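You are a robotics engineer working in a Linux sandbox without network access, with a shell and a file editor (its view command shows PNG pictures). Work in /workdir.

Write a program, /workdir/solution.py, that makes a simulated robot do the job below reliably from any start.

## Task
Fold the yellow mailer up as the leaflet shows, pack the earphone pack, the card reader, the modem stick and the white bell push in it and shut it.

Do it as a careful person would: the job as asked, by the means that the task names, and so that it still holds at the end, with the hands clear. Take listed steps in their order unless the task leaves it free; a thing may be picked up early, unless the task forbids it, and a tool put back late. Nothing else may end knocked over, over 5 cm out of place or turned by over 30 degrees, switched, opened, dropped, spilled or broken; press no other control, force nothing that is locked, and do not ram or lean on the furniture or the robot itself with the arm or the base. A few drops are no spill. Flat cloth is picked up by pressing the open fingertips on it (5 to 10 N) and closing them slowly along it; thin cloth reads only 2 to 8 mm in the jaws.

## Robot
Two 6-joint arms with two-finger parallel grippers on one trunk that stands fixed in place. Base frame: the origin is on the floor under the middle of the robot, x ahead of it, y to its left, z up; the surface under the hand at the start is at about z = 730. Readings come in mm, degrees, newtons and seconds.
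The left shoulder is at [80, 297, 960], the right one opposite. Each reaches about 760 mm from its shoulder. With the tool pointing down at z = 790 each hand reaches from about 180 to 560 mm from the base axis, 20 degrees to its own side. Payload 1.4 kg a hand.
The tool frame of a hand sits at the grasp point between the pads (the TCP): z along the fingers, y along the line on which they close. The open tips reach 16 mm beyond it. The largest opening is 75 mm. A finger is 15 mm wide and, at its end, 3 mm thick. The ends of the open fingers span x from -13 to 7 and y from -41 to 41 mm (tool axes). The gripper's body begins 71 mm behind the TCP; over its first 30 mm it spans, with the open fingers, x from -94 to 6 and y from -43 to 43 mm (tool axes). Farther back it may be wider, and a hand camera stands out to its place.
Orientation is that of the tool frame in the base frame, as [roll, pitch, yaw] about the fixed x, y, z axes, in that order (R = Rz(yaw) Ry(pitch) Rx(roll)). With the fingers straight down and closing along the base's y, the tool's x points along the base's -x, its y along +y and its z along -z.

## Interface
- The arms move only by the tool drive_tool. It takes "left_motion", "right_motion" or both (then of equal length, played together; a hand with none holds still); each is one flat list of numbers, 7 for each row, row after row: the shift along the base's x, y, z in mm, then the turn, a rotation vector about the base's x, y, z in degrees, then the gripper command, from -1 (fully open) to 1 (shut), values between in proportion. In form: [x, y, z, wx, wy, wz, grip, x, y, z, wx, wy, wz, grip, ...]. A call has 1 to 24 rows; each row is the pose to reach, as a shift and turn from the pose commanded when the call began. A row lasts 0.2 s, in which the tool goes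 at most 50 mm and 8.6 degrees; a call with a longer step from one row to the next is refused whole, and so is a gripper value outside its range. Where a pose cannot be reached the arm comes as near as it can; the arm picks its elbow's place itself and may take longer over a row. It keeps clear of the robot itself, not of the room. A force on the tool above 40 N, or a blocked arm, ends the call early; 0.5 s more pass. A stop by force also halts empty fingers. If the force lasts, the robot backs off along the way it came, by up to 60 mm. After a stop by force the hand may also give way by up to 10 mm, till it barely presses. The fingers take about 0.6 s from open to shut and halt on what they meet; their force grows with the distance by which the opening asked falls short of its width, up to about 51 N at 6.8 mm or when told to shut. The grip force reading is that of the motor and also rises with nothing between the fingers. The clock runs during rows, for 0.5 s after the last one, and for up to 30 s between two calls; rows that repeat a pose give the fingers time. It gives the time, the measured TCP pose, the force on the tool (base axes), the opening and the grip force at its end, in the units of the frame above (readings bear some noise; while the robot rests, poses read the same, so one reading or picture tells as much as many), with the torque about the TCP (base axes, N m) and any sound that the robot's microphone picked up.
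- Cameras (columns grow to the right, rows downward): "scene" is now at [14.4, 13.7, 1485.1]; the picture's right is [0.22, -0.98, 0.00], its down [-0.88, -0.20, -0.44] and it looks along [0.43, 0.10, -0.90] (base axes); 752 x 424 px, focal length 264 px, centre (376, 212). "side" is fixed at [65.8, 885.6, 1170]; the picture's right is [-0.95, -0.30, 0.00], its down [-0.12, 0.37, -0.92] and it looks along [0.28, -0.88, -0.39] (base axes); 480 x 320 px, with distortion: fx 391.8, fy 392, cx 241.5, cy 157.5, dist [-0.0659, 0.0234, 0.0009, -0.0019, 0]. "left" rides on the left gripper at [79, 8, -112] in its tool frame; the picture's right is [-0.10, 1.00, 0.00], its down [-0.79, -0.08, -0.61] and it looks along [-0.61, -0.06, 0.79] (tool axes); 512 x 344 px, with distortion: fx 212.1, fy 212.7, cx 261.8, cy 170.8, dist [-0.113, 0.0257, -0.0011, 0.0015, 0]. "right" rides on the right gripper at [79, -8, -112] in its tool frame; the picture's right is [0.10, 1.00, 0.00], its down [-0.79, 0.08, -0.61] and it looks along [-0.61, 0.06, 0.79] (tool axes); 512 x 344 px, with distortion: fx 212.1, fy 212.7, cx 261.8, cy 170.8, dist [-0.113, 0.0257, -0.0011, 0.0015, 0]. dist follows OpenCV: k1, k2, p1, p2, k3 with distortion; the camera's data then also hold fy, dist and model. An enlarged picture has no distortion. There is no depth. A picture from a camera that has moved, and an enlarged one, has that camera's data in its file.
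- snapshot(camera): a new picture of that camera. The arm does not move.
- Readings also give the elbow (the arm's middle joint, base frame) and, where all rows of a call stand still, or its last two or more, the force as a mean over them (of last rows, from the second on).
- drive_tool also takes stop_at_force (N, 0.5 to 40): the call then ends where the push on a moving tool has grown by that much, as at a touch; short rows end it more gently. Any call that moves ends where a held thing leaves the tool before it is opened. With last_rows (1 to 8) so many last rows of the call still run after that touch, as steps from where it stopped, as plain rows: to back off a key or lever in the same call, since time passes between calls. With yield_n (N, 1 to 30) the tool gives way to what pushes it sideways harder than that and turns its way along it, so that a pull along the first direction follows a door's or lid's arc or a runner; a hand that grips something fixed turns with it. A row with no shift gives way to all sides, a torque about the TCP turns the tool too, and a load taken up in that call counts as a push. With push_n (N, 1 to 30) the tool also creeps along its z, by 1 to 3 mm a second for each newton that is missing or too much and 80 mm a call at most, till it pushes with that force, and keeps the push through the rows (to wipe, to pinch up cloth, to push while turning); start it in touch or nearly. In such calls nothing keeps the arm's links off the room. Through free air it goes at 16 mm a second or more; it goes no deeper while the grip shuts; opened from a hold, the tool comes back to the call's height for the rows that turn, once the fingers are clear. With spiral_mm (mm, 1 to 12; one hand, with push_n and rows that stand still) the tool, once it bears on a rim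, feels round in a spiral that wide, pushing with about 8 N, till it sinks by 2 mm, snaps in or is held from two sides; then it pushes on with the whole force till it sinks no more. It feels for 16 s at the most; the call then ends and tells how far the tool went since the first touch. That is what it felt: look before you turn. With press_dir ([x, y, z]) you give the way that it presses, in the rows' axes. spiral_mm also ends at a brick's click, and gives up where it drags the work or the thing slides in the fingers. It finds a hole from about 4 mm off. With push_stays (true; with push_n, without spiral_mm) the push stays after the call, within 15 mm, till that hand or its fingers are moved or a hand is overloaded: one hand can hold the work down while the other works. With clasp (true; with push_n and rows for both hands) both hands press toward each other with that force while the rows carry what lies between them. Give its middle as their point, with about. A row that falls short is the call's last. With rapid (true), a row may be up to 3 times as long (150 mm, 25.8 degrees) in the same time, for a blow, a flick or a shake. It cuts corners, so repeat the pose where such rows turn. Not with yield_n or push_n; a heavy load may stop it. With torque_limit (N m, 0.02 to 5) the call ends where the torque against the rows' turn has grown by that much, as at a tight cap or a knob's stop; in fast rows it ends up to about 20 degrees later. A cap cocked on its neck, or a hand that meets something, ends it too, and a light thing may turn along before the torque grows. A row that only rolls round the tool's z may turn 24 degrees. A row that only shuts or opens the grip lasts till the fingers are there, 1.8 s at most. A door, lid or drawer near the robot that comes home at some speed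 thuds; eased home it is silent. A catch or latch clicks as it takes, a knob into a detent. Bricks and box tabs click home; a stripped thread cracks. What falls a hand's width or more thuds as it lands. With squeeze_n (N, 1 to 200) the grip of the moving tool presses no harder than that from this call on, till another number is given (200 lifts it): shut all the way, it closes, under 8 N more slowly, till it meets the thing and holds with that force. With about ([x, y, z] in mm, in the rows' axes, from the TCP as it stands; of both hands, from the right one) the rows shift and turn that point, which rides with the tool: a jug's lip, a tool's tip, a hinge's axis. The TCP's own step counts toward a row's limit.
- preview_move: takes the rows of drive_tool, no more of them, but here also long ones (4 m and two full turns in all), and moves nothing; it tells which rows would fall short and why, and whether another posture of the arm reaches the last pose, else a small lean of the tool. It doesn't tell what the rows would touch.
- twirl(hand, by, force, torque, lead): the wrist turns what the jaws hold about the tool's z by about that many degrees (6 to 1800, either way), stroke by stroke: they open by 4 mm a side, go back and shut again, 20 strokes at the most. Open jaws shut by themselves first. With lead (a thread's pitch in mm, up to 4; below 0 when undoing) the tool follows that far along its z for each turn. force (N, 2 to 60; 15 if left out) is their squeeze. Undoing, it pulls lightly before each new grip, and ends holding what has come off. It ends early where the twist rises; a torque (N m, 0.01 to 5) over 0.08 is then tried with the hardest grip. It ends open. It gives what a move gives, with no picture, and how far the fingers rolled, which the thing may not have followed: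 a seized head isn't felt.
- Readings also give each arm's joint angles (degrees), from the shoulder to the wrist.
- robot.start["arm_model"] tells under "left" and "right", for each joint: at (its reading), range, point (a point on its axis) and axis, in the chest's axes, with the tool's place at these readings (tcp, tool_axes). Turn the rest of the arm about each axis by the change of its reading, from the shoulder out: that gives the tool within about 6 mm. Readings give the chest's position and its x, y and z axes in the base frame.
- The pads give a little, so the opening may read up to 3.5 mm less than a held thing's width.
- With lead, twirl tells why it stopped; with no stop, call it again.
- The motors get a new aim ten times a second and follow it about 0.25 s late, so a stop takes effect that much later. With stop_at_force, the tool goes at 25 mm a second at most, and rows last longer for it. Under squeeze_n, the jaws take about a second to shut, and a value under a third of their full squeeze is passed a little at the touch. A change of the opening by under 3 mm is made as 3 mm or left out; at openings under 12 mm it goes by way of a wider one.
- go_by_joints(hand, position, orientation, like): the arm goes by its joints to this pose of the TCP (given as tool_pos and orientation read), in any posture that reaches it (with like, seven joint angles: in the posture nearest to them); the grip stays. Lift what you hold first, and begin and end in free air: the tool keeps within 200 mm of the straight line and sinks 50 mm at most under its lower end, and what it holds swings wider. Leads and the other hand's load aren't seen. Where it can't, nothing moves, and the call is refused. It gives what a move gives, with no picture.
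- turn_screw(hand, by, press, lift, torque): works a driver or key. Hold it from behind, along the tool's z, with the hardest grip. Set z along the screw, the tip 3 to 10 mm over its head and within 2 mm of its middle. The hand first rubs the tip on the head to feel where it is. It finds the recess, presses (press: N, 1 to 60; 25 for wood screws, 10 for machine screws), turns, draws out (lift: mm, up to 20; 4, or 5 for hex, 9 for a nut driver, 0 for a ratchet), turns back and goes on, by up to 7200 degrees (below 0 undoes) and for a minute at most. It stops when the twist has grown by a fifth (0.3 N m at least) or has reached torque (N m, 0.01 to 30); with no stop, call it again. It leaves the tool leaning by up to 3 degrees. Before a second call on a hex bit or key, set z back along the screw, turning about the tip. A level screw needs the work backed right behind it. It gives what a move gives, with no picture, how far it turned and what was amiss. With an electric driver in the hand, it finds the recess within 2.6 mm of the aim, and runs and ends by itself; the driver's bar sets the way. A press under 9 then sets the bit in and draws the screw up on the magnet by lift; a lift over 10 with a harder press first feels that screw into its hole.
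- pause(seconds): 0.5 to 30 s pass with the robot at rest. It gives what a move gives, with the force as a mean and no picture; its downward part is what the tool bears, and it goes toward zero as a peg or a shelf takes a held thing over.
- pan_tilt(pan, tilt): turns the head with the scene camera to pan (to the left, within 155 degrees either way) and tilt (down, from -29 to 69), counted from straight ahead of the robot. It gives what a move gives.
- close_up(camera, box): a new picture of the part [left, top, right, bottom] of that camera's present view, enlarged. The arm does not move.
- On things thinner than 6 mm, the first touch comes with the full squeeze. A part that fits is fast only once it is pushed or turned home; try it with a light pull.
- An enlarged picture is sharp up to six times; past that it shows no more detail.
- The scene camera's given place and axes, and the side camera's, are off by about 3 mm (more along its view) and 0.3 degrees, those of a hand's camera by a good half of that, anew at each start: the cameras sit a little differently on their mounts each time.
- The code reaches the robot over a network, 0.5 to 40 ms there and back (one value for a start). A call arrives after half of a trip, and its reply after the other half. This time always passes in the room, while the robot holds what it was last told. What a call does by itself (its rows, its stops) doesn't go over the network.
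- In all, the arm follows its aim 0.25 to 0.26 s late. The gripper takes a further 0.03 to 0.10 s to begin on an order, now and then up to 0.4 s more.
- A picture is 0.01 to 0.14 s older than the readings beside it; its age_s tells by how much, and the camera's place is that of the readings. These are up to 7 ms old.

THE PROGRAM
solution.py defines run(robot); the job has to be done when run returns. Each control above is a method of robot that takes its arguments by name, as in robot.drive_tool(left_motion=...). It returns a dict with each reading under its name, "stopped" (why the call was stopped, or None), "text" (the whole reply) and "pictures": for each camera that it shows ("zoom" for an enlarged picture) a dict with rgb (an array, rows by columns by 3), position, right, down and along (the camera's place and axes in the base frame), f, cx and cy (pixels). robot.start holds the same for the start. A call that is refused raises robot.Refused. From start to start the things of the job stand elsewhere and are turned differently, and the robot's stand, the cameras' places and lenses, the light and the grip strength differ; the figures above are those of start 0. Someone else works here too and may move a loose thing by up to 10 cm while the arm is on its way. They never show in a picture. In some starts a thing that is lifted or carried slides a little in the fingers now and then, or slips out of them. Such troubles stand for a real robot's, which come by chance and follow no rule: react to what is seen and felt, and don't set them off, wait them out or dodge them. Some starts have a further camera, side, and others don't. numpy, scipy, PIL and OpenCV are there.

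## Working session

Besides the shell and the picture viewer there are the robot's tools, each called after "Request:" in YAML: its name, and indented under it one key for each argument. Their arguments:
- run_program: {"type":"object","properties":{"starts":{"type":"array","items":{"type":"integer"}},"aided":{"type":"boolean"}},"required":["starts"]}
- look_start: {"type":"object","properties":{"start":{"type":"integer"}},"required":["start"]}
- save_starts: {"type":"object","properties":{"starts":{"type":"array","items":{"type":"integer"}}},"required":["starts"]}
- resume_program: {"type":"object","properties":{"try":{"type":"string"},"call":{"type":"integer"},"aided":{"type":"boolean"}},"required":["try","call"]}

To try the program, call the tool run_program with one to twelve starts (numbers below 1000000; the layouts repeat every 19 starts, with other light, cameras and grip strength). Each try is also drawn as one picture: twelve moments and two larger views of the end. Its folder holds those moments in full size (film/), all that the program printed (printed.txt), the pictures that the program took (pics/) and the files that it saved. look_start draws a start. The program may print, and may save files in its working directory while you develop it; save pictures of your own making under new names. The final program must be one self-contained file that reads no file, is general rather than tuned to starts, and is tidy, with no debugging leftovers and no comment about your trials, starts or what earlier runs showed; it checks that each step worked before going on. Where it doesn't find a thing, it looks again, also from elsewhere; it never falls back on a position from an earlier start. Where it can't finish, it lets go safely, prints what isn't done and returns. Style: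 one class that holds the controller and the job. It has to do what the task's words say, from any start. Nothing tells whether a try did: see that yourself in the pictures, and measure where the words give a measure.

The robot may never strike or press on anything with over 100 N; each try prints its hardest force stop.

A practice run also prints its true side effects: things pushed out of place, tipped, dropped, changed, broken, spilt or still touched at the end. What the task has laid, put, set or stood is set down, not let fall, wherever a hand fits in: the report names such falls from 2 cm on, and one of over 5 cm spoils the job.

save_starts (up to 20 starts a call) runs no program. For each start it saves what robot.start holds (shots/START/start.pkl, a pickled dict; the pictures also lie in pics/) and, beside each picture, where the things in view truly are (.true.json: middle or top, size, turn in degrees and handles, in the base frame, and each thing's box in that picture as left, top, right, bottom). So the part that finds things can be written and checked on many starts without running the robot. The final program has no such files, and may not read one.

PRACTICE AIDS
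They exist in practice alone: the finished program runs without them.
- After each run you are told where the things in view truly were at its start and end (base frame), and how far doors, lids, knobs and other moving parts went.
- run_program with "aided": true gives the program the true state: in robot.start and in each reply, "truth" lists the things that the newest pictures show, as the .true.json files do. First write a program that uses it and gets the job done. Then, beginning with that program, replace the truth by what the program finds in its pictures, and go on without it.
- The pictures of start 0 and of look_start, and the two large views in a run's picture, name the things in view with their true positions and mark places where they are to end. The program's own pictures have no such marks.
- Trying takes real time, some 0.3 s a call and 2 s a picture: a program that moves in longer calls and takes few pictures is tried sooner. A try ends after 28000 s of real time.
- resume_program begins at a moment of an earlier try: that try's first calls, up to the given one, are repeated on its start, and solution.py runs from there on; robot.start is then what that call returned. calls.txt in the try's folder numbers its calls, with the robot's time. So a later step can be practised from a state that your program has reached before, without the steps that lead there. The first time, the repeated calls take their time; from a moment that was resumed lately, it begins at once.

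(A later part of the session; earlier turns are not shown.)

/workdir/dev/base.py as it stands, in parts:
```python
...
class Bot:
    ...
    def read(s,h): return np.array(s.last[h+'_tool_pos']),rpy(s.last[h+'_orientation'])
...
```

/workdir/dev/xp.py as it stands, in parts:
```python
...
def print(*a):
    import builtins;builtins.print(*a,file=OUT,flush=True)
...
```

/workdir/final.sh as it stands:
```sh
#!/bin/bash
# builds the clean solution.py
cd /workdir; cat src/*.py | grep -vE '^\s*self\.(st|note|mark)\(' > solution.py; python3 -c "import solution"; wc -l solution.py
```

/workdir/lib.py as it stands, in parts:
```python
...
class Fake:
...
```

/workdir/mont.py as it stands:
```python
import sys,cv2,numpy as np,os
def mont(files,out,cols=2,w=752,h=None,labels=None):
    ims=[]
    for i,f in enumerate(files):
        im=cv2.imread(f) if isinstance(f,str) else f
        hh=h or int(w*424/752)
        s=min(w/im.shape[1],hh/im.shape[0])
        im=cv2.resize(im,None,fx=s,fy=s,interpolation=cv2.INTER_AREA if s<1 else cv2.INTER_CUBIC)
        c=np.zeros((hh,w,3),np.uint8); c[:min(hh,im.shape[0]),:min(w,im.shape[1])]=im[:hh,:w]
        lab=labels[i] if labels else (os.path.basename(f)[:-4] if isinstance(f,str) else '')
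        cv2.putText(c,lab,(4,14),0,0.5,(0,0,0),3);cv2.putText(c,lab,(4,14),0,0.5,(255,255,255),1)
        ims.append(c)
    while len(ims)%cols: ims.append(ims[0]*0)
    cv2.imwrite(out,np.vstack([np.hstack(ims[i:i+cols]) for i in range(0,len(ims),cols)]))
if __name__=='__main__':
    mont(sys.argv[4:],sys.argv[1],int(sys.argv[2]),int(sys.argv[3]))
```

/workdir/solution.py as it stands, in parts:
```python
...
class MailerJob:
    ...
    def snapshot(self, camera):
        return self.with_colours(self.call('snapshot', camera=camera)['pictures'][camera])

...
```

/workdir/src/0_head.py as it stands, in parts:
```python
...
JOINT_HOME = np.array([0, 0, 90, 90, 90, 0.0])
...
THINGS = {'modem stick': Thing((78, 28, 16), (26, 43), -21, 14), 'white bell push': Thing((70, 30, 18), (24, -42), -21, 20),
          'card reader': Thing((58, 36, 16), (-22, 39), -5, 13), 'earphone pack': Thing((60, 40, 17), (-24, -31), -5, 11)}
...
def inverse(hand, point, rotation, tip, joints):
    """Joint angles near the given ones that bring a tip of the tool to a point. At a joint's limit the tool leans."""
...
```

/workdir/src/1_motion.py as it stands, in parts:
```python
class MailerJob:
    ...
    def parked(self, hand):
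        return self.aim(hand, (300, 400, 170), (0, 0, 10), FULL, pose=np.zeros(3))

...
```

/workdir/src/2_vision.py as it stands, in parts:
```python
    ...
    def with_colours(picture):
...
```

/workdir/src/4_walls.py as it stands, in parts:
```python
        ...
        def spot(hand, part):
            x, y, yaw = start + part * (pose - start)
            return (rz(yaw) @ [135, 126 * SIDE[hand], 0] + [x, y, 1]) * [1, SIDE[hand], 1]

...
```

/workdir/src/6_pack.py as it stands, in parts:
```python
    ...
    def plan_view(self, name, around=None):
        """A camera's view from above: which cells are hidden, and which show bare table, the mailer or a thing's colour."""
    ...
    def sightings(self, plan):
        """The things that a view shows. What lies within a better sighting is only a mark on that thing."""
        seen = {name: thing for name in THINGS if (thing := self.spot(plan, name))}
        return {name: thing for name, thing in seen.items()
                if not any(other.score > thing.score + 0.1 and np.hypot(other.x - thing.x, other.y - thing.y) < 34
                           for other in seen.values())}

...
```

```bash
cd /workdir && cat src/2_vision.py
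```

```text
    # ------------------------------------------------------------------ seeing

    @staticmethod
    def with_colours(picture):
        picture = {key: np.array(value) if isinstance(value, list) else value for key, value in picture.items()}
        smooth = cv2.GaussianBlur(picture['rgb'].astype(np.float32), (0, 0), 0.7)
        yellow = (smooth[..., 0] + smooth[..., 1]) / 2 - smooth[..., 2]
        overexposure = np.interp(smooth[..., 1], [170, 235, 255], [1, 1.4, 2.4]).astype(np.float32)
        chroma = overexposure * yellow / (smooth.mean(2) + 12)
        face = (chroma > 0.6) & (smooth[..., 1] > 0.55 * smooth[..., 0])
        return {**picture, 'smooth': smooth, 'yellow': yellow, 'chroma': chroma, 'value': smooth.max(2), 'face': face}

    def snapshot(self, camera):
        return self.with_colours(self.call('snapshot', camera=camera)['pictures'][camera])

    def trued(self, camera):
        """A picture with its camera where it has been found to be."""
        picture = self.snapshot(camera)
        if camera not in HANDS:
            return displaced(picture, self.scene_error, picture['position'])
        error = arm_errors(camera, self.read_joints(camera), camera=True) @ self.arm[camera]
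        return displaced(picture, error, self.read_tool(camera)[0])

    def enlarged(self, points):
        """A close picture from the head of the part of the table that holds these points."""
        pixels = project(self.scene, points)
        size = np.array(self.scene['rgb'].shape[1::-1])
        half = size * min(0.5, np.max(np.ptp(pixels, axis=0) / 2 / size))
        middle = np.clip((pixels.min(0) + pixels.max(0)) / 2, half, size - half)
        box = np.r_[middle - half, middle + half].round().astype(int).tolist()
        picture = self.with_colours(self.call('close_up', camera='scene', box=box)['pictures']['zoom'])
        return displaced(picture, self.scene_error, picture['position'])

    @staticmethod
    def from_above(picture, layer, xs, ys, height):
        grid = np.stack([*np.meshgrid(xs, ys, indexing='ij'), np.full((len(xs), len(ys)), TABLE + height)], -1)
        return sample(picture[layer], project(picture, grid))

    def find_blank(self, picture):
        """The flat blank's rough pose, by matching its shape with what is yellow."""
        cell, half = 5.0, 66
        xs, ys = np.arange(-250, 1000, cell), np.arange(-700, 700, cell)
        chroma, value = (np.nan_to_num(self.from_above(picture, layer, xs, ys, CARD)) for layer in ('chroma', 'value'))
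        seen = np.where((chroma > 0.42) & (value > 90), 1, np.where(value > 70, -1, -0.2)).astype(np.float32)
        found = []
        for yaw in range(-90, 91, 3):
            shape = np.zeros((2 * half + 1,) * 2, np.uint8)
            for panel in PANELS.values():
                corners = panel.outline @ rz(yaw)[:2, :2].T / cell + half
                cv2.fillPoly(shape, [(corners[:, ::-1] * 16).astype(np.int32)], 1, shift=4)
            template = 2 * shape.astype(np.float32) - cv2.dilate(shape, np.ones((9, 9), np.uint8))
            _, score, _, (column, row) = cv2.minMaxLoc(cv2.matchTemplate(seen, template, cv2.TM_CCORR))
            found.append((score / shape.sum(), xs[row + half], ys[column + half], yaw))
        score, *pose = max(found)
        return np.array(pose) if score > 0.5 else None

    @staticmethod
    def yellow_edges(picture, pixels, normals, reach):
        """How far along each normal the yellow ends, and whether it does."""
        steps = np.arange(-reach - 3, reach + 3.01, 0.5)
        lines = pixels[:, None] + steps[None, :, None] * normals[:, None]
        yellow, chroma, value = (sample(picture[layer], lines) for layer in ('yellow', 'chroma', 'value'))
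        slope, steps = np.nan_to_num(yellow[:, 5:-7] - yellow[:, 7:-5]), steps[6:-6]
        border = (chroma[:, :-12] > 0.42) & (chroma[:, 12:] < 0.25) & (value[:, 12:] > 0.35 * value[:, :-12])
        score = np.where(border, slope, 0) * np.exp(-0.5 * (steps / (reach + 1)) ** 2)
        best, rows = score.argmax(1), np.arange(len(pixels))
        found = (score[rows, best] > 8) & (best > 0) & (best < len(steps) - 1)
        best = np.clip(best, 1, len(steps) - 2)
        before, peak, after = (slope[rows, best + k] for k in (-1, 0, 1))
        fine = np.clip((before - after) / 2 / np.minimum(before - 2 * peak + after, -1e-6), -1, 1)
        return steps[best] + fine / 2, found

    def fit_flat(self, picture, model, spread, reaches):
        """Fit the flat blank's edge. model(x) gives the camera and the pose; returns x, its information, the points met."""
        edge = blank_rim(5)
        points, outward = np.c_[edge[:, :2], np.full(len(edge), CARD)], np.c_[edge[:, 2:], np.zeros(len(edge))]

        def pixels(x, shift=0):
            camera, pose = model(x)
            return project(camera, (points + shift) @ rz(pose[2]).T + [pose[0], pose[1], TABLE])

        x, prior = np.zeros(len(spread)), np.diag(np.array(spread, float) ** -2)
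        for reach in reaches:
            at = pixels(x)
            normals = (pixels(x, np.cross([0, 0, 1], outward)) - at)[:, ::-1] * [1, -1]
            normals *= (np.sign(np.sum((pixels(x, outward) - at) * normals, 1)) / np.linalg.norm(normals, axis=1))[:, None]
            gaps, found = self.yellow_edges(picture, at, normals, reach)
            jacobian = np.stack([np.sum((pixels(x + 0.05 * e) - at) * normals, 1) / 0.05 for e in np.eye(len(x))], 1)[found]
            gaps, step = gaps[found], np.zeros(len(x))
            for _ in range(6):
                weights = 1 / (1 + ((gaps - jacobian @ step) / (0.2 * reach + 0.2)) ** 2) / (0.25 * reach + 0.5) ** 2
                information = jacobian.T @ (jacobian * weights[:, None]) + prior
                step = np.linalg.solve(information, jacobian.T @ (weights * gaps) - prior @ x)
            x = x + step
        return x, information, int(np.sum(np.abs(gaps - jacobian @ step) < 1))

    def survey(self):
        """Find the flat blank and make it the mark that the head camera is trued by."""
        for pan, tilt in ((0, 62), (15, 55), (-15, 55)):
            self.call('pan_tilt', pan=pan, tilt=tilt)
            self.scene, self.scene_error = self.snapshot('scene'), np.zeros(6)
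            rough = self.find_blank(self.scene)
            if rough is None:
                continue
            edge = blank_rim(20)
            picture = self.enlarged(np.c_[edge[:, :2] + 30 * edge[:, 2:], np.zeros(len(edge))] @ rz(rough[2]).T
                                    + [rough[0], rough[1], TABLE])
            x, _, met = self.fit_flat(picture, lambda x: (displaced(picture, x[3:], picture['position']), rough + x[:3]),
                                      [30, 30, 10, 3, 3, 4, 0.4, 0.4, 0.4], (16, 10, 6, 4, 2, 2))
            if met > 120:
                self.pose, self.scene_error = rough + x[:3], x[3:]
                self.ignore_decoys()
                return
        raise Unfinished('the mailer was not found')

    def ignore_decoys(self):
        """Blank out the robot's own body and whatever else is yellow, such as the drawings on the leaflet."""
        picture = displaced(self.scene, self.scene_error, self.scene['position'])
        apart = cv2.dilate(drawing(picture, self.pose, self.angles), np.ones((11, 11))) == BARE
        self.ignored = cv2.dilate(np.uint8(apart & picture['face']), np.ones((5, 5)))
        cv2.fillPoly(self.ignored, [project(picture, OWN_BODY).astype(np.int32)], 1)

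    def calibrate(self):
        """Learn from the hand cameras' views of the flat blank where the hands really are."""
        views = [((330, 50, 60), (-90, 0, 35)), ((400, 90, 60), (0, 10, 30)), ((440, 70, 90), (-70, 10, 20)),
                 ((350, 60, 70), (-30, -10, 0)), ((300, 230, 70), (-50, 0, 10)), ((380, 200, 70), (-15, 45, 30)),
                 ((470, 220, 80), (-100, -10, 25)), ((290, 210, 90), (-5, 12, 0))]
        seen = {hand: [] for hand in HANDS}
        middle = np.array([0, self.pose[1] / 2, 0])
        for index in range(len(views)):
            self.move({hand: self.aim(hand, *views[(index + 4 * (hand == RIGHT)) % len(views)], FULL, pose=middle)
                       for hand in HANDS}, speed=2, wait=1)
            for hand in HANDS:
                picture, joints, place = self.snapshot(hand), self.read_joints(hand), self.read_tool(hand)[0]
                errors = arm_errors(hand, joints, camera=True)
                guess = errors @ self.arm[hand]
                x, information, met = self.fit_flat(picture, lambda x: (displaced(picture, guess + x, place), self.pose),
                                                    [15] * 3 + [5] * 3, (30, 20, 12, 8, 5, 3, 2, 2))
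                self.note('view', hand, index, guess + x, x, met)
                if met > 50:
                    noise = 0.3 * np.linalg.inv(information) + np.diag([1.0] * 3 + [0.25] * 3) ** 2
                    seen[hand].append((errors, guess + x, np.linalg.inv(noise)))
                    self.arm[hand] = self.fit_arm(seen[hand])
        for hand in HANDS:
            if len(seen[hand]) < 4:
                raise Unfinished(f'the {hand} hand camera does not show the mailer')

    @staticmethod
    def fit_arm(views):
        weights = np.ones(len(views))
        for _ in range(5):
            normal = sum(k * a.T @ w @ a for k, (a, y, w) in zip(weights, views)) + np.diag(ARM_PRIOR ** -2.0)
            fit = np.linalg.solve(normal, sum(k * a.T @ w @ y for k, (a, y, w) in zip(weights, views)))
            weights = [1 / (1 + (y - a @ fit) @ w @ (y - a @ fit) / 30) for a, y, w in views]
        return fit

    def with_kinds(self, picture):
        """Sort the pixels by what they show of the mailer."""
        face = picture['face']
        step = cv2.morphologyEx(np.log(picture['value'] + 20), cv2.MORPH_GRADIENT, np.ones((3, 3))) > 0.13
        dull = (picture['chroma'] > -0.03) | (picture['value'] < 45)
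        near = cv2.dilate(face.astype(np.uint8), np.ones((9, 9))) > 0
        kinds = np.select([face & step, face, dull & near], [STEP, FACE, CUT], BARE).astype(np.uint8)
        views = displaced(self.scene, self.scene_error, self.scene['position']), picture
        warp = cv2.getPerspectiveTransform(*(np.float32(project(view, OWN_BODY)) for view in views))
        kinds[cv2.warpPerspective(self.ignored, warp, kinds.shape[::-1]) > 0] = HIDDEN
        return {**picture, 'kinds': kinds}

    def fit_mailer(self, picture):
        """The pose and fold angles that explain the picture best, and the part of the mailer that is not seen there.

        What is hidden stays as expected.
        """
        expected = {**dict(zip(('x', 'y', 'yaw'), self.pose)), **self.angles}

        def cost(state):
            surprise = sum(np.log1p(((state[name] - angle) / 6) ** 2) for name, angle in self.angles.items())
            return misfit(picture, (state['x'], state['y'], state['yaw']), state) + 15 * surprise

        def jump(state, changes):
            return min([state] + [state | change for change in changes], key=cost)

        def descend(state, ways, steps):
            least = cost(state)
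            for step, way, sign in itertools.product(steps, ways, (1, -1)):
                while True:
                    tried = state | {name: state[name] + sign * step * part for name, part in way.items()}
                    if not -9 < tried['lid'] < 93 or (value := cost(tried)) >= least:
                        break
                    state, least = tried, value
            return state

        def loose(state):
            folded = [hand for hand in HANDS if state[f'{hand} outer'] > 30]
            sprung = [f'{hand} {part}' for hand in folded for part in ('outer', 'inner') if state[f'{hand} outer'] < 80]
            ears = [f'{hand} {wall} ear' for hand in HANDS for wall in ('front', 'back') if hand not in folded]
            walls = ['back', 'front', 'lid'][:2 + (state['back'] > 50)]
            return walls + sprung + ears if sprung + ears else ['lid', 'flap', 'left wing', 'right wing']

        shifts = [{'x': 1}, {'y': 1}, {'yaw': 0.5}]
        guesses = [[{}] + side_states(hand)[::6] * int(30 < expected[f'{hand} outer'] < 80) for hand in HANDS]
        state = min((descend(expected | left | right, shifts, (24, 12, 6))
                     for left, right in itertools.product(*guesses)), key=cost)
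        for steps in ((24, 12, 6, 3), (4, 2), (2, 1, 0.5)):
            state = descend(state, shifts, steps)
            for hand in HANDS:
                if expected[f'{hand} top']:
                    state = jump(state, side_states(hand))
            for name in loose(state):
                if not name.endswith(('outer', 'inner')):
                    state = jump(state, [{name: angle} for angle in range(0, 94 if name == 'lid' else 106, 3)])
            if 'flap' in loose(state):
                state = jump(state, [{'lid': lid, 'flap': flap} for lid in range(0, 91, 6) for flap in range(-40, 91, 10)])
                trades = [{'lid': 1, 'flap': 2}, {'lid': 1, 'flap': -2}, {'x': 1, 'lid': 0.5}]
            else:
                trades = [{'x': 1, 'front': -1, 'back': 0.3}] + [{'back': 1, 'lid': -1.4}] * ('lid' in loose(state))
            state = descend(state, shifts + [{name: 1} for name in loose(state)] + trades, steps[-3:])
        pose = np.array([state.pop(name) for name in ('x', 'y', 'yaw')])
        return pose, state, np.mean(picture['kinds'][drawing(picture, pose, state) == FACE] == BARE)

    def look(self):
        """See how the mailer lies and how far each of its flaps is folded."""
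        for margin in (55, 160, 55):
            corners = np.vstack([PANELS[name].outline @ turn[:, :2].T + shift
                                 for name, (turn, shift) in panel_frames(self.pose, self.angles).items()])
            picture = self.enlarged(np.vstack([corners + margin * (X + Y), corners - margin * (X + Y)]))
            pose, self.angles, doubt = self.fit_mailer(self.with_kinds(picture))
            moved, self.pose = np.linalg.norm(pose - self.pose), pose
            self.note('look', picture, doubt)
            if moved < 50 and doubt < 0.25:
                return
```

```bash
cd /workdir && cat > dev/peek.py <<'P'
def run(robot):
    s=robot.start
    for k in s:
        if any(w in k for w in ('tool_pos','orientation','contact_force','opening','joint')):print(k,s[k])
    print(s.get('stopped'))
    for cam in ('scene','side','left','right'):
        try:r=robot.snapshot(camera=cam)
        except Exception as e:continue
        print(cam,[(t['name'][14:],t.get('now') if 'now' in t else (t['centre'],t['yaw'],t.get('tilt'))) for t in r.get('truth') or [] if t['name'].startswith('yellow') and abs(t.get('now',1))>=1])
    try:robot.close_up(camera='side',box=[120,60,360,220])
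    except Exception:pass
P
cp dev/peek.py solution.py
```

```text
(no output)
```

Request:
resume_program:
  try: "082_start235"
  call: 199
  aided: true

```text
start 235: the program crashed; ended at 253 s after 1 calls; force stops 0; side effects: spares box front is still touched; spares box back is still touched; picture: runs/084_start235/film.png
truly, at the start (base frame, mm): yellow mailer middle [236.0, -48.0, 731.0], turned -115.0 degrees; earphone pack middle [321.0, -312.0, 738.0], turned -74.0 degrees; yellow mailer inside top [240.0, -50.0, 733.0], turned -115.0 degrees; card reader middle [200.0, -342.0, 738.0], turned -95.0 degrees; modem stick middle [410.0, 236.0, 738.0], turned 118.0 degrees; white bell push middle [465.0, 358.0, 739.0], turned 92.0 degrees; yellow mailer left outer wall middle [290.0, 70.0, 731.0], turned to 0.0 degrees (shut 90.0, open 0.0); yellow mailer left wall top middle [305.0, 102.0, 731.0], turned to 0.0 degrees (shut 90.0, open 0.0); yellow mailer left front ear middle [204.0, 101.0, 731.0], turned to -0.0 degrees (shut 90.0, open 0.0); yellow mailer left inner wall middle [319.0, 133.0, 731.0], turned to 0.0 degrees (shut 90.0, open 0.0); yellow mailer left back ear middle [371.0, 25.0, 731.0], turned to 0.0 degrees (shut 90.0, open 0.0); yellow mailer right back ear middle [269.0, -197.0, 731.0], turned to 0.0 degrees (shut 90.0, open 0.0); yellow mailer front wall middle [152.0, -9.0, 731.0], turned to 0.0 degrees (shut 90.0, open 0.0); yellow mailer back wall middle [321.0, -87.0, 731.0], turned to -0.0 degrees (shut 90.0, open 0.0); yellow mailer right lid wing middle [359.0, -225.0, 731.0], turned to 0.0 degrees (shut 90.0, open 0.0); yellow mailer right outer wall middle [182.0, -166.0, 731.0], turned to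 0.0 degrees (shut 90.0, open 0.0)
truly, at the end (base frame, mm): yellow mailer middle [333.0, 0.0, 783.0], turned -91.0 degrees; earphone pack middle [420.0, -359.0, 738.0], turned -92.0 degrees; yellow mailer inside top [337.0, 0.0, 781.0], turned -91.0 degrees; card reader middle [200.0, -342.0, 738.0], turned -95.0 degrees; modem stick middle [318.0, 364.0, 738.0], turned 91.0 degrees; white bell push middle [465.0, 358.0, 739.0], turned 92.0 degrees; yellow mailer back wall middle [399.0, -1.0, 732.0], turned to 56.4 degrees (shut 90.0, open 0.0); yellow mailer left front ear middle [307.0, 123.0, 864.0], turned to -0.1 degrees (shut 90.0, open 0.0); yellow mailer front wall middle [305.0, 1.0, 865.0], turned to 44.3 degrees (shut 90.0, open 0.0); yellow mailer right back ear middle [395.0, -123.0, 732.0], turned to 0.3 degrees (shut 90.0, open 0.0); yellow mailer lid middle [490.0, -2.0, 732.0], turned to 0.4 degrees (shut 90.0, open 0.0); yellow mailer right lid wing middle [489.0, -112.0, 732.0], turned to 0.2 degrees (shut 90.0, open 0.0); yellow mailer right outer wall middle [332.0, -130.0, 784.0], turned to 1.0 degrees (shut 90.0, open 0.0); yellow mailer left outer wall middle [335.0, 130.0, 784.0], turned to 0.8 degrees (shut 90.0, open 0.0); yellow mailer right wall top middle [332.0, -164.0, 784.0], turned to -0.5 degrees (shut 90.0, open 0.0); yellow mailer left wall top middle [336.0, 165.0, 784.0], turned to -0.0 degrees (shut 90.0, open 0.0)
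truly, parts that move: yellow mailer left outer wall turns from 90 (shut) to 0 (open) degrees: 0 at the start, 0 to 2.2 on the way, 0.8 at the end; yellow mailer left wall top turns from 90 (shut) to 0 (open) degrees: 0 at the start, 0 to 0 on the way, -0 at the end; yellow mailer left front ear turns from 90 (shut) to 0 (open) degrees: -0 at the start, -0.1 to -0 on the way, -0.1 at the end; yellow mailer left inner wall turns from 90 (shut) to 0 (open) degrees: 0 at the start, 0 to 0 on the way, -0 at the end; yellow mailer left back ear turns from 90 (shut) to 0 (open) degrees: 0 at the start, 0 to 1.6 on the way, 1.4 at the end; yellow mailer right back ear turns from 90 (shut) to 0 (open) degrees: 0 at the start, 0 to 0.3 on the way, 0.3 at the end; yellow mailer front wall turns from 90 (shut) to 0 (open) degrees: 0 at the start, 0 to 90.4 on the way, 44.3 at the end; yellow mailer back wall turns from 90 (shut) to 0 (open) degrees: -0 at the start, -0 to 56.4 on the way, 56.4 at the end
left_tool_pos [314.3, 69.7, 905.5]
left_orientation [-170.8, 20.6, 94.5]
left_contact_force [-9.6, 0.7, 1.6]
left_opening 2.4
left_joint angles [37.2, 17.2, 0.0, 101.2, 54.7, 68.6, -48.7]
right_tool_pos [411.7, -38.3, 745.4]
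right_orientation [165.3, 33.6, -96.4]
right_contact_force [-2.2, -2.1, 20.4]
right_opening 0.0
right_joint angles [27.9, 51.3, 0.0, 88.4, 33.9, 54.2, -58.1]
left joints allow a turn about the tool's z of [60.0, -180.0]
None
Traceback (most recent call last):
  File "solution.py", line 9, in run
    print(cam,[(t['name'][14:],t.get('now') if 'now' in t else (t['centre'],t['yaw'],t.get('tilt'))) for t in r.get('truth') or [] if t['name'].startswith('yellow') and abs(t.get('now',1))>=1])
                                                                ~^^^^^^^^^^
KeyError: 'centre'
```

```bash
cd /workdir && ./final.sh; ls runs/082_start214/pics | grep -v json | awk -F_ '$1>480' | tr '\n' ' '; echo; tail -n 230 runs/082_start214/calls.txt | awk '{printf "%s:%s ", $1, substr($4,1,2)} END {print ""}'
```

```text
1610 solution.py
481_left.png 498_zoom.png 499_zoom.png 500_zoom.png 501_scene.png 502_left.png 503_right.png 505_scene.png 506_left.png 507_right.png 513_right.png 530_zoom.png 531_zoom.png 532_scene.png 533_zoom.png 550_zoom.png 551_zoom.png 562_zoom.png 582_zoom.png 583_zoom.png 593_zoom.png 609_zoom.png 610_zoom.png 625_zoom.png 626_zoom.png 627_zoom.png 628_zoom.png 639_zoom.png 644_right.png 662_zoom.png 663_zoom.png 664_zoom.png 665_scene.png 666_left.png 667_right.png 669_scene.png 670_left.png 671_right.png 673_scene.png 674_left.png 675_right.png 677_scene.png 678_left.png 679_right.png 687_left.png 693_zoom.png 694_zoom.png 705_zoom.png 710_right.png 716_zoom.png 717_zoom.png 718_scene.png 719_left.png 720_right.png 722_scene.png 723_left.png 724_right.png 726_scene.png 727_left.png 728_right.png 730_scene.png 731_left.png 732_right.png 734_zoom.png 735_scene.png 736_left.png 737_right.png 739_scene.png 740_left.png 741_right.png 743_scene.png 744_left.png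 745_right.png 747_scene.png 748_left.png 749_right.png 
476:dr 477:dr 478:dr 479:dr 480:dr 481:go 482:go 483:cl 484:cl 485:sn 486:cl 487:pr 488:pr 489:dr 490:dr 491:dr 492:dr 493:dr 494:dr 495:dr 496:dr 497:dr 498:dr 499:dr 500:dr 501:dr 502:dr 503:cl 504:cl 505:dr 506:dr 507:dr 508:dr 509:dr 510:dr 511:dr 512:dr 513:dr 514:dr 515:cl 516:pr 517:pr 518:dr 519:dr 520:dr 521:dr 522:dr 523:dr 524:dr 525:dr 526:dr 527:dr 528:dr 529:dr 530:dr 531:dr 532:go 533:go 534:cl 535:cl 536:dr 537:dr 538:dr 539:dr 540:dr 541:dr 542:dr 543:dr 544:dr 545:cl 546:pr 547:pr 548:dr 549:dr 550:dr 551:dr 552:dr 553:dr 554:dr 555:dr 556:dr 557:dr 558:dr 559:dr 560:cl 561:cl 562:pr 563:pr 564:dr 565:dr 566:dr 567:dr 568:dr 569:dr 570:dr 571:dr 572:dr 573:dr 574:dr 575:dr 576:cl 577:cl 578:cl 579:cl 580:dr 581:dr 582:dr 583:dr 584:dr 585:dr 586:dr 587:dr 588:dr 589:cl 590:pr 591:pr 592:dr 593:dr 594:sn 595:dr 596:dr 597:dr 598:dr 599:dr 600:dr 601:dr 602:dr 603:dr 604:dr 605:dr 606:dr 607:dr 608:dr 609:dr 610:dr 611:dr 612:cl 613:cl 614:cl 615:sn 616:sn 617:sn 618:dr 619:sn 620:sn 621:sn 622:dr 623:sn 624:sn 625:sn 626:dr 627:sn 628:sn 629:sn 630:dr 631:pr 632:pr 633:pr 634:pr 635:dr 636:dr 637:sn 638:dr 639:dr 640:dr 641:dr 642:dr 643:cl 644:cl 645:dr 646:dr 647:dr 648:dr 649:dr 650:dr 651:dr 652:dr 653:dr 654:dr 655:cl 656:pr 657:pr 658:dr 659:dr 660:sn 661:dr 662:dr 663:dr 664:dr 665:dr 666:cl 667:cl 668:sn 669:sn 670:sn 671:dr 672:sn 673:sn 674:sn 675:dr 676:sn 677:sn 678:sn 679:dr 680:sn 681:sn 682:sn 683:dr 684:cl 685:sn 686:sn 687:sn 688:dr 689:sn 690:sn 691:sn 692:dr 693:sn 694:sn 695:sn 696:dr 697:sn 698:sn 699:sn 700:dr 701:dr 702:dr 703:dr 704:dr 705:dr 
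```

```bash
cd /workdir/runs/082_start214/pics && python3 ../../../mont.py ../../../v/a.png 4 470 500_zoom.png 531_zoom.png 533_zoom.png 551_zoom.png 562_zoom.png 583_zoom.png 610_zoom.png 626_zoom.png 628_zoom.png 663_zoom.png 664_zoom.png 687_left.png 694_zoom.png 710_right.png 717_zoom.png 734_zoom.png
```

```text
(no output)
```

View /workdir/v/a.png

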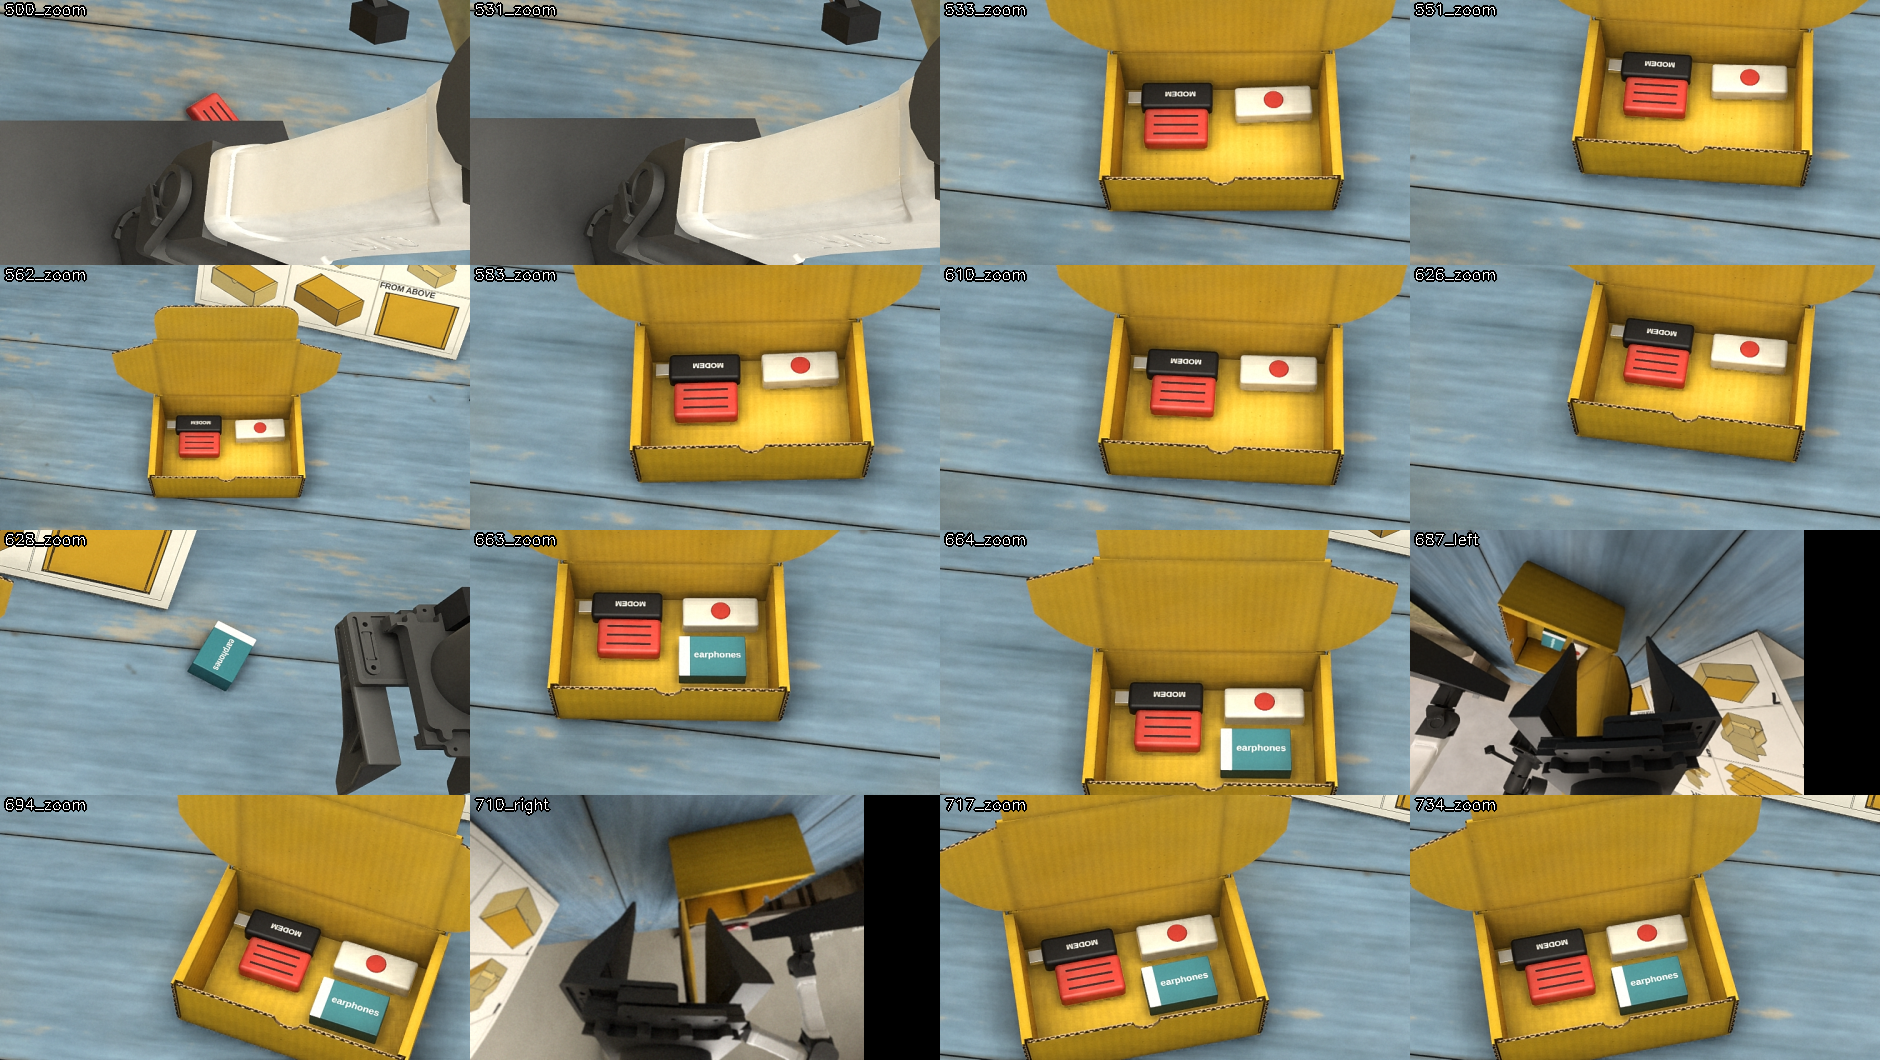

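```bash
cd /workdir && cat tp.py; cat ts.py; cat runs/082_start214/pics/679_right.json | cut -c1-600; cd runs/082_start214/pics; python3 ../../../mont.py ../../../v/a.png 4 470 666_left.png 667_right.png 670_left.png 671_right.png 674_left.png 675_right.png 678_left.png 679_right.png 693_zoom.png 694_zoom.png
```

```text
exec(open('/workdir/lib.py').read())
# in-box / all plan pictures of the runs, against the truth
import collections
class O(MailerJob):
    def trued(s,c):return s.pic
def items(run):
    D=pickle.load(open(run+'/log.pkl','rb'));TT={}
    for e in D['log']:
        for t in e.get('truth') or []:
            if t['name'] in THINGS:TT[t['name']]=t
        if 'pic' in e and 'look' not in e['pic']:
            yield e,dec(D['pics'][e['pic']]),dict(TT)
def one(run):
    s=O(Fake());out=[]
    for e,p,TT in items(run):
        s.now=e['now'];s.pic=p;s.pose=e['pose'];s.angles=e['angles'];e['camera']=e['camera'] or 'scene';plan=s.plan_view(e['camera'])
        seen=s.sightings(plan) if hasattr(s,'sightings') else {n:s.spot(plan,n) for n in THINGS}
        for n in THINGS:
            t=TT.get(n);g=seen.get(n)
            if not t or e['camera'] in HANDS and not g and np.linalg.norm(np.array(t['centre'])-s.read_tool(e['camera'])[0])>110:continue
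            b=s.boxed(Sighting(0,*t['centre'][:2],0,THINGS[n].size))
            out.append((run[14:].replace("_start","."),e['n'],'close' if 'close' in e['pic'] else e['camera'],n,b,g and (g.score,g.x-t['centre'][0],g.y-t['centre'][1],(g.yaw-t['yaw']+90)%180-90,g.size!=THINGS[n].size)))
    return out
if __name__=='__main__':
    from multiprocessing import Pool
    R=sum(Pool(6).map(one,[d for k in sys.argv[1:] for d in sorted(glob.glob('/workdir/runs/'+k+'*'))]),[])
    for n in THINGS:
        for cam in('scene','close','hand'):
            for b in(0,1):
                r=[x for x in R if x[3]==n and x[2] in(HANDS if cam=='hand' else[cam]) and x[4]==b];g=np.array([x[5] for x in r if x[5]],float).reshape(-1,5)
                bad=(np.hypot(g[:,1],g[:,2])>12)|(g[:,4]>0)|(abs(g[:,3])>12)
                if len(g):print(n[:5],cam,'box' if b else 'table',len(g),'/',len(r),'score',np.round(np.percentile(g[~bad,0],[0,50])*100) if (~bad).any() else '','err',g[~bad,1:4].mean(0),g[~bad,1:4].std(0),'bad',bad.sum(),[(x[0],x[1],int(100*x[5][0]),int(x[5][3])) for x,bb in zip([x for x in r if x[5]],bad) if bb][:2])
exec(open('/workdir/lib.py').read())
class O(MailerJob):
    def trued(s,c):return s.pic
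def one(k):
    s=O(Fake(k));out=[]
    for c in('scene','left','right'):
        T={t['name']:t for t in json.load(open(f'shots/{k}/pics/000_{c}.true.json'))['things']}
        p=dict(s.robot.start['pictures'][c]);p['rgb']=np.uint8(np.clip(p['rgb']*float(os.environ.get('K',1)),0,255));s.pic=p=s.with_colours(p)
        if c=='scene':
            M=T['yellow mailer'];r=s.find_blank(p);TT=T
            e=None if r is None else r-[*M['centre'][:2],M['yaw']+90]
            if e is None or np.abs(e).max()>12:print(k,'blank',e)
        plan=s.plan_view(c);seen=s.sightings(plan)
        for n in THINGS:
            t=T.get(n) or TT.get(n);g=seen.get(n)
            vis=t and not plan['hidden'][np.searchsorted(PLAN[0],t['centre'][0]-45):np.searchsorted(PLAN[0],t['centre'][0]+45),np.searchsorted(PLAN[1],t['centre'][1]-45):np.searchsorted(PLAN[1],t['centre'][1]+45)].any()
            if g and(not t or np.hypot(g.x-t['centre'][0],g.y-t['centre'][1])>(12 if c=='scene' else 50)):out.append((k,c,n,'false',round(g.score,2),int(g.x),int(g.y)))
            elif g:out.append((k,c,n,'ok',g.score))
            elif vis and c=='scene':out.append((k,c,n,'missed',t['centre']))
    return out
from multiprocessing import Pool
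R=sum(Pool(2).map(one,[int(d[6:]) for d in glob.glob('shots/*')]),[])
for n in THINGS:print(n,sum(r[2]==n and r[3]=='ok' for r in R),'min %.2f'%min(r[4] for r in R if r[2]==n and r[3]=='ok' and r[1]=='scene'))
for r in R:
    if r[3]!='ok':print(r)
{"position": [269.6, -298.9, 1027.9], "right": [-0.901, 0.433, -0.0262], "down": [0.3136, 0.6917, 0.6506], "along": [0.2998, 0.578, -0.759], "f": 212.1, "cx": 261.8, "cy": 170.8, "fy": 212.7, "dist": [-0.113, 0.0257, -0.0011, 0.0015, 0], "model": "radial", "age_s": 0.042}
```

View /workdir/v/a.png

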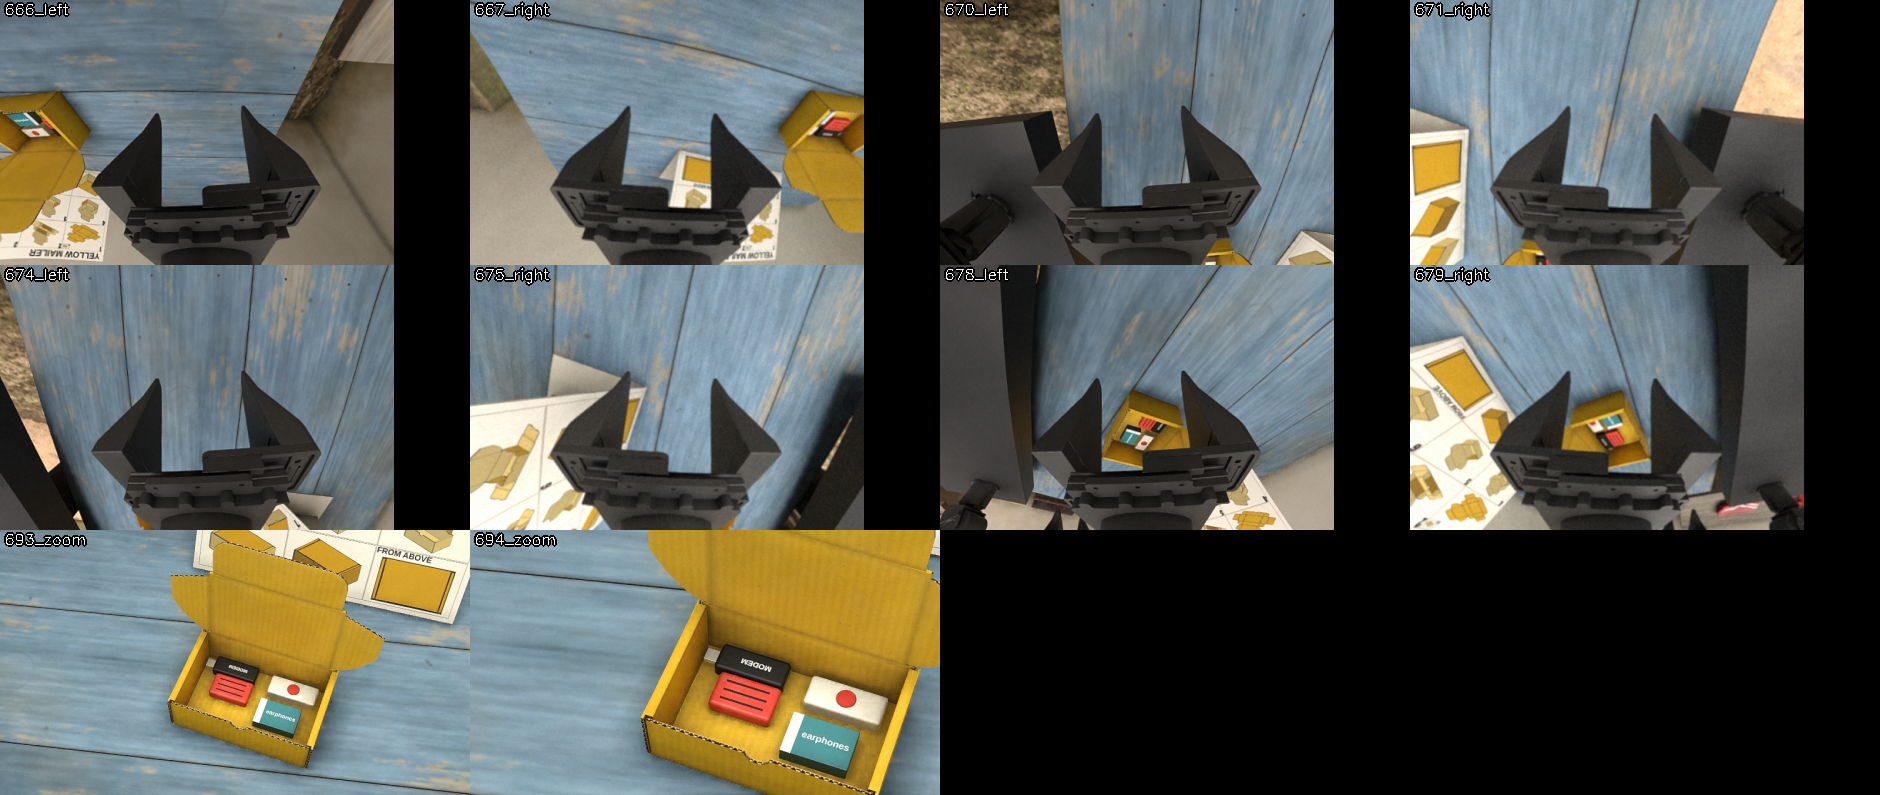

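```bash
cd /workdir && cat lib.py | head -40; cat > tz.py <<'P'
exec(open('/workdir/lib.py').read())
class O(MailerJob):
    def trued(s,c):return s.pic
    def read_joints(s,h):return inverse(h,s.parked(h).point,s.parked(h).rotation,np.array([-1,0,16]),JOINT_HOME)
def load(s,f):
    p=json.load(open(f[:-4]+'.json'));p['rgb']=cv2.imread(f)[:,:,::-1].copy();return s.with_colours(p)
if __name__=='__main__':
  s=O(Fake());ims=[]
  for n in sys.argv[2:]:
    f=glob.glob(f'runs/{sys.argv[1]}/pics/{n}_*.png')[0];c=f.split('_')[-1][:-4].replace('zoom','scene')
    s.pic=load(s,f);plan=s.plan_view(c)
    print(n,c,[(k[:5],round(g.score,2),int(g.x),int(g.y),g.yaw) for k in THINGS if (g:=s.spot(plan,k,0.1))],list(s.sightings(plan)))
    w=(slice(130,270),slice(270,430))
    ims.append(cv2.resize(np.uint8(np.dstack([plan['modem stick']*255,plan['mailer']*90+plan['bare']*40,plan['card reader']*255])[w][::-1,::-1]),None,fx=2.5,fy=2.5,interpolation=0))
  cv2.imwrite('v/a.png',np.hstack(ims))
P
python3 tz.py 082_start214 533 663 664 694 717
```

```text
import glob,os,sys,json,pickle
exec(''.join(open(f).read() for f in sorted(glob.glob('/workdir/src/*.py'))))
np.set_printoptions(precision=1,suppress=True,linewidth=200)
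from mont import mont
def load(f):
    f=f[:-4] if f.endswith('.png') else f
    p=json.load(open(f+'.json'));p['rgb']=cv2.imread(f+'.png')[:,:,::-1].copy();return MailerJob.with_colours(p)
def rundir(k): return sorted(glob.glob('/workdir/runs/*'))[-1] if k=='-' else glob.glob('/workdir/runs/'+k+'*')[0]
def runlog(k):
    d=rundir(k);L=pickle.load(open(d+'/log.pkl','rb'))['log']
    fs=[f for f in sorted(glob.glob(d+'/pics/*.png')) if not os.path.basename(f).startswith('000')]
    fs.sort(key=lambda f:int(os.path.basename(f).split('_')[0]))
    for e,f in zip([e for e in L if e['kind'] in('snapshot','close_up')],fs):e['file']=f
    return L
class Fake:
    def __init__(s,k=6): s.start=pickle.load(open(f'/workdir/shots/{k}/start.pkl','rb'))
def ownpic(run,name):
    d=pickle.load(open(rundir(run)+'/log.pkl','rb'))['pics'];p=dict(d[[k for k in d if name in k][0]])
    p['rgb']=cv2.imdecode(np.frombuffer(p.pop('jpg'),np.uint8),1)[:,:,::-1].copy();return MailerJob.with_colours(p)

def dec(p):
    p=dict(p);im=cv2.imdecode(np.frombuffer(p.pop('jpg'),np.uint8),1)[:,:,::-1].astype(float);G=float(os.environ.get('G',0))
    if G:
        im=im+float(os.environ.get('W',0));t=(im[...,2]>1.08*im[...,0])&(im[...,1]>60);im*=G/np.median(im[t][:,1])
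    p['rgb']=np.uint8(np.clip(im,0,255));return MailerJob.with_colours(p)
def ownpic(run,name):
    d=pickle.load(open(rundir(run)+'/log.pkl','rb'))['pics'];return dec(d[[k for k in d if name in k][0]])
533 scene [('modem', np.float64(0.56), 452, 50, 87), ('white', np.float64(0.84), 442, -42, 93), ('card ', np.float64(0.74), 418, 46, 87)] ['modem stick', 'white bell push', 'card reader']
663 scene [('modem', np.float64(0.54), 450, 42, 87), ('white', np.float64(0.77), 438, -46, 90), ('card ', np.float64(0.7), 416, 36, 87), ('earph', np.float64(0.63), 396, -40, 90)] ['modem stick', 'white bell push', 'card reader', 'earphone pack']
664 scene [('modem', np.float64(0.55), 450, 42, 87), ('white', np.float64(0.77), 438, -46, 90), ('card ', np.float64(0.69), 416, 36, 87), ('earph', np.float64(0.61), 396, -40, 90)] ['modem stick', 'white bell push', 'card reader', 'earphone pack']
694 scene [('modem', np.float64(0.56), 482, -8, 69), ('white', np.float64(0.75), 442, -92, 69), ('card ', np.float64(0.7), 448, -4, 72), ('earph', np.float64(0.59), 402, -70, 72)] ['modem stick', 'white bell push', 'card reader', 'earphone pack']
717 scene [('modem', np.float64(0.57), 454, 80, 99), ('white', np.float64(0.75), 462, -10, 99), ('card ', np.float64(0.68), 422, 66, 102), ('earph', np.float64(0.63), 418, -14, 102)] ['modem stick', 'white bell push', 'card reader', 'earphone pack']
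```

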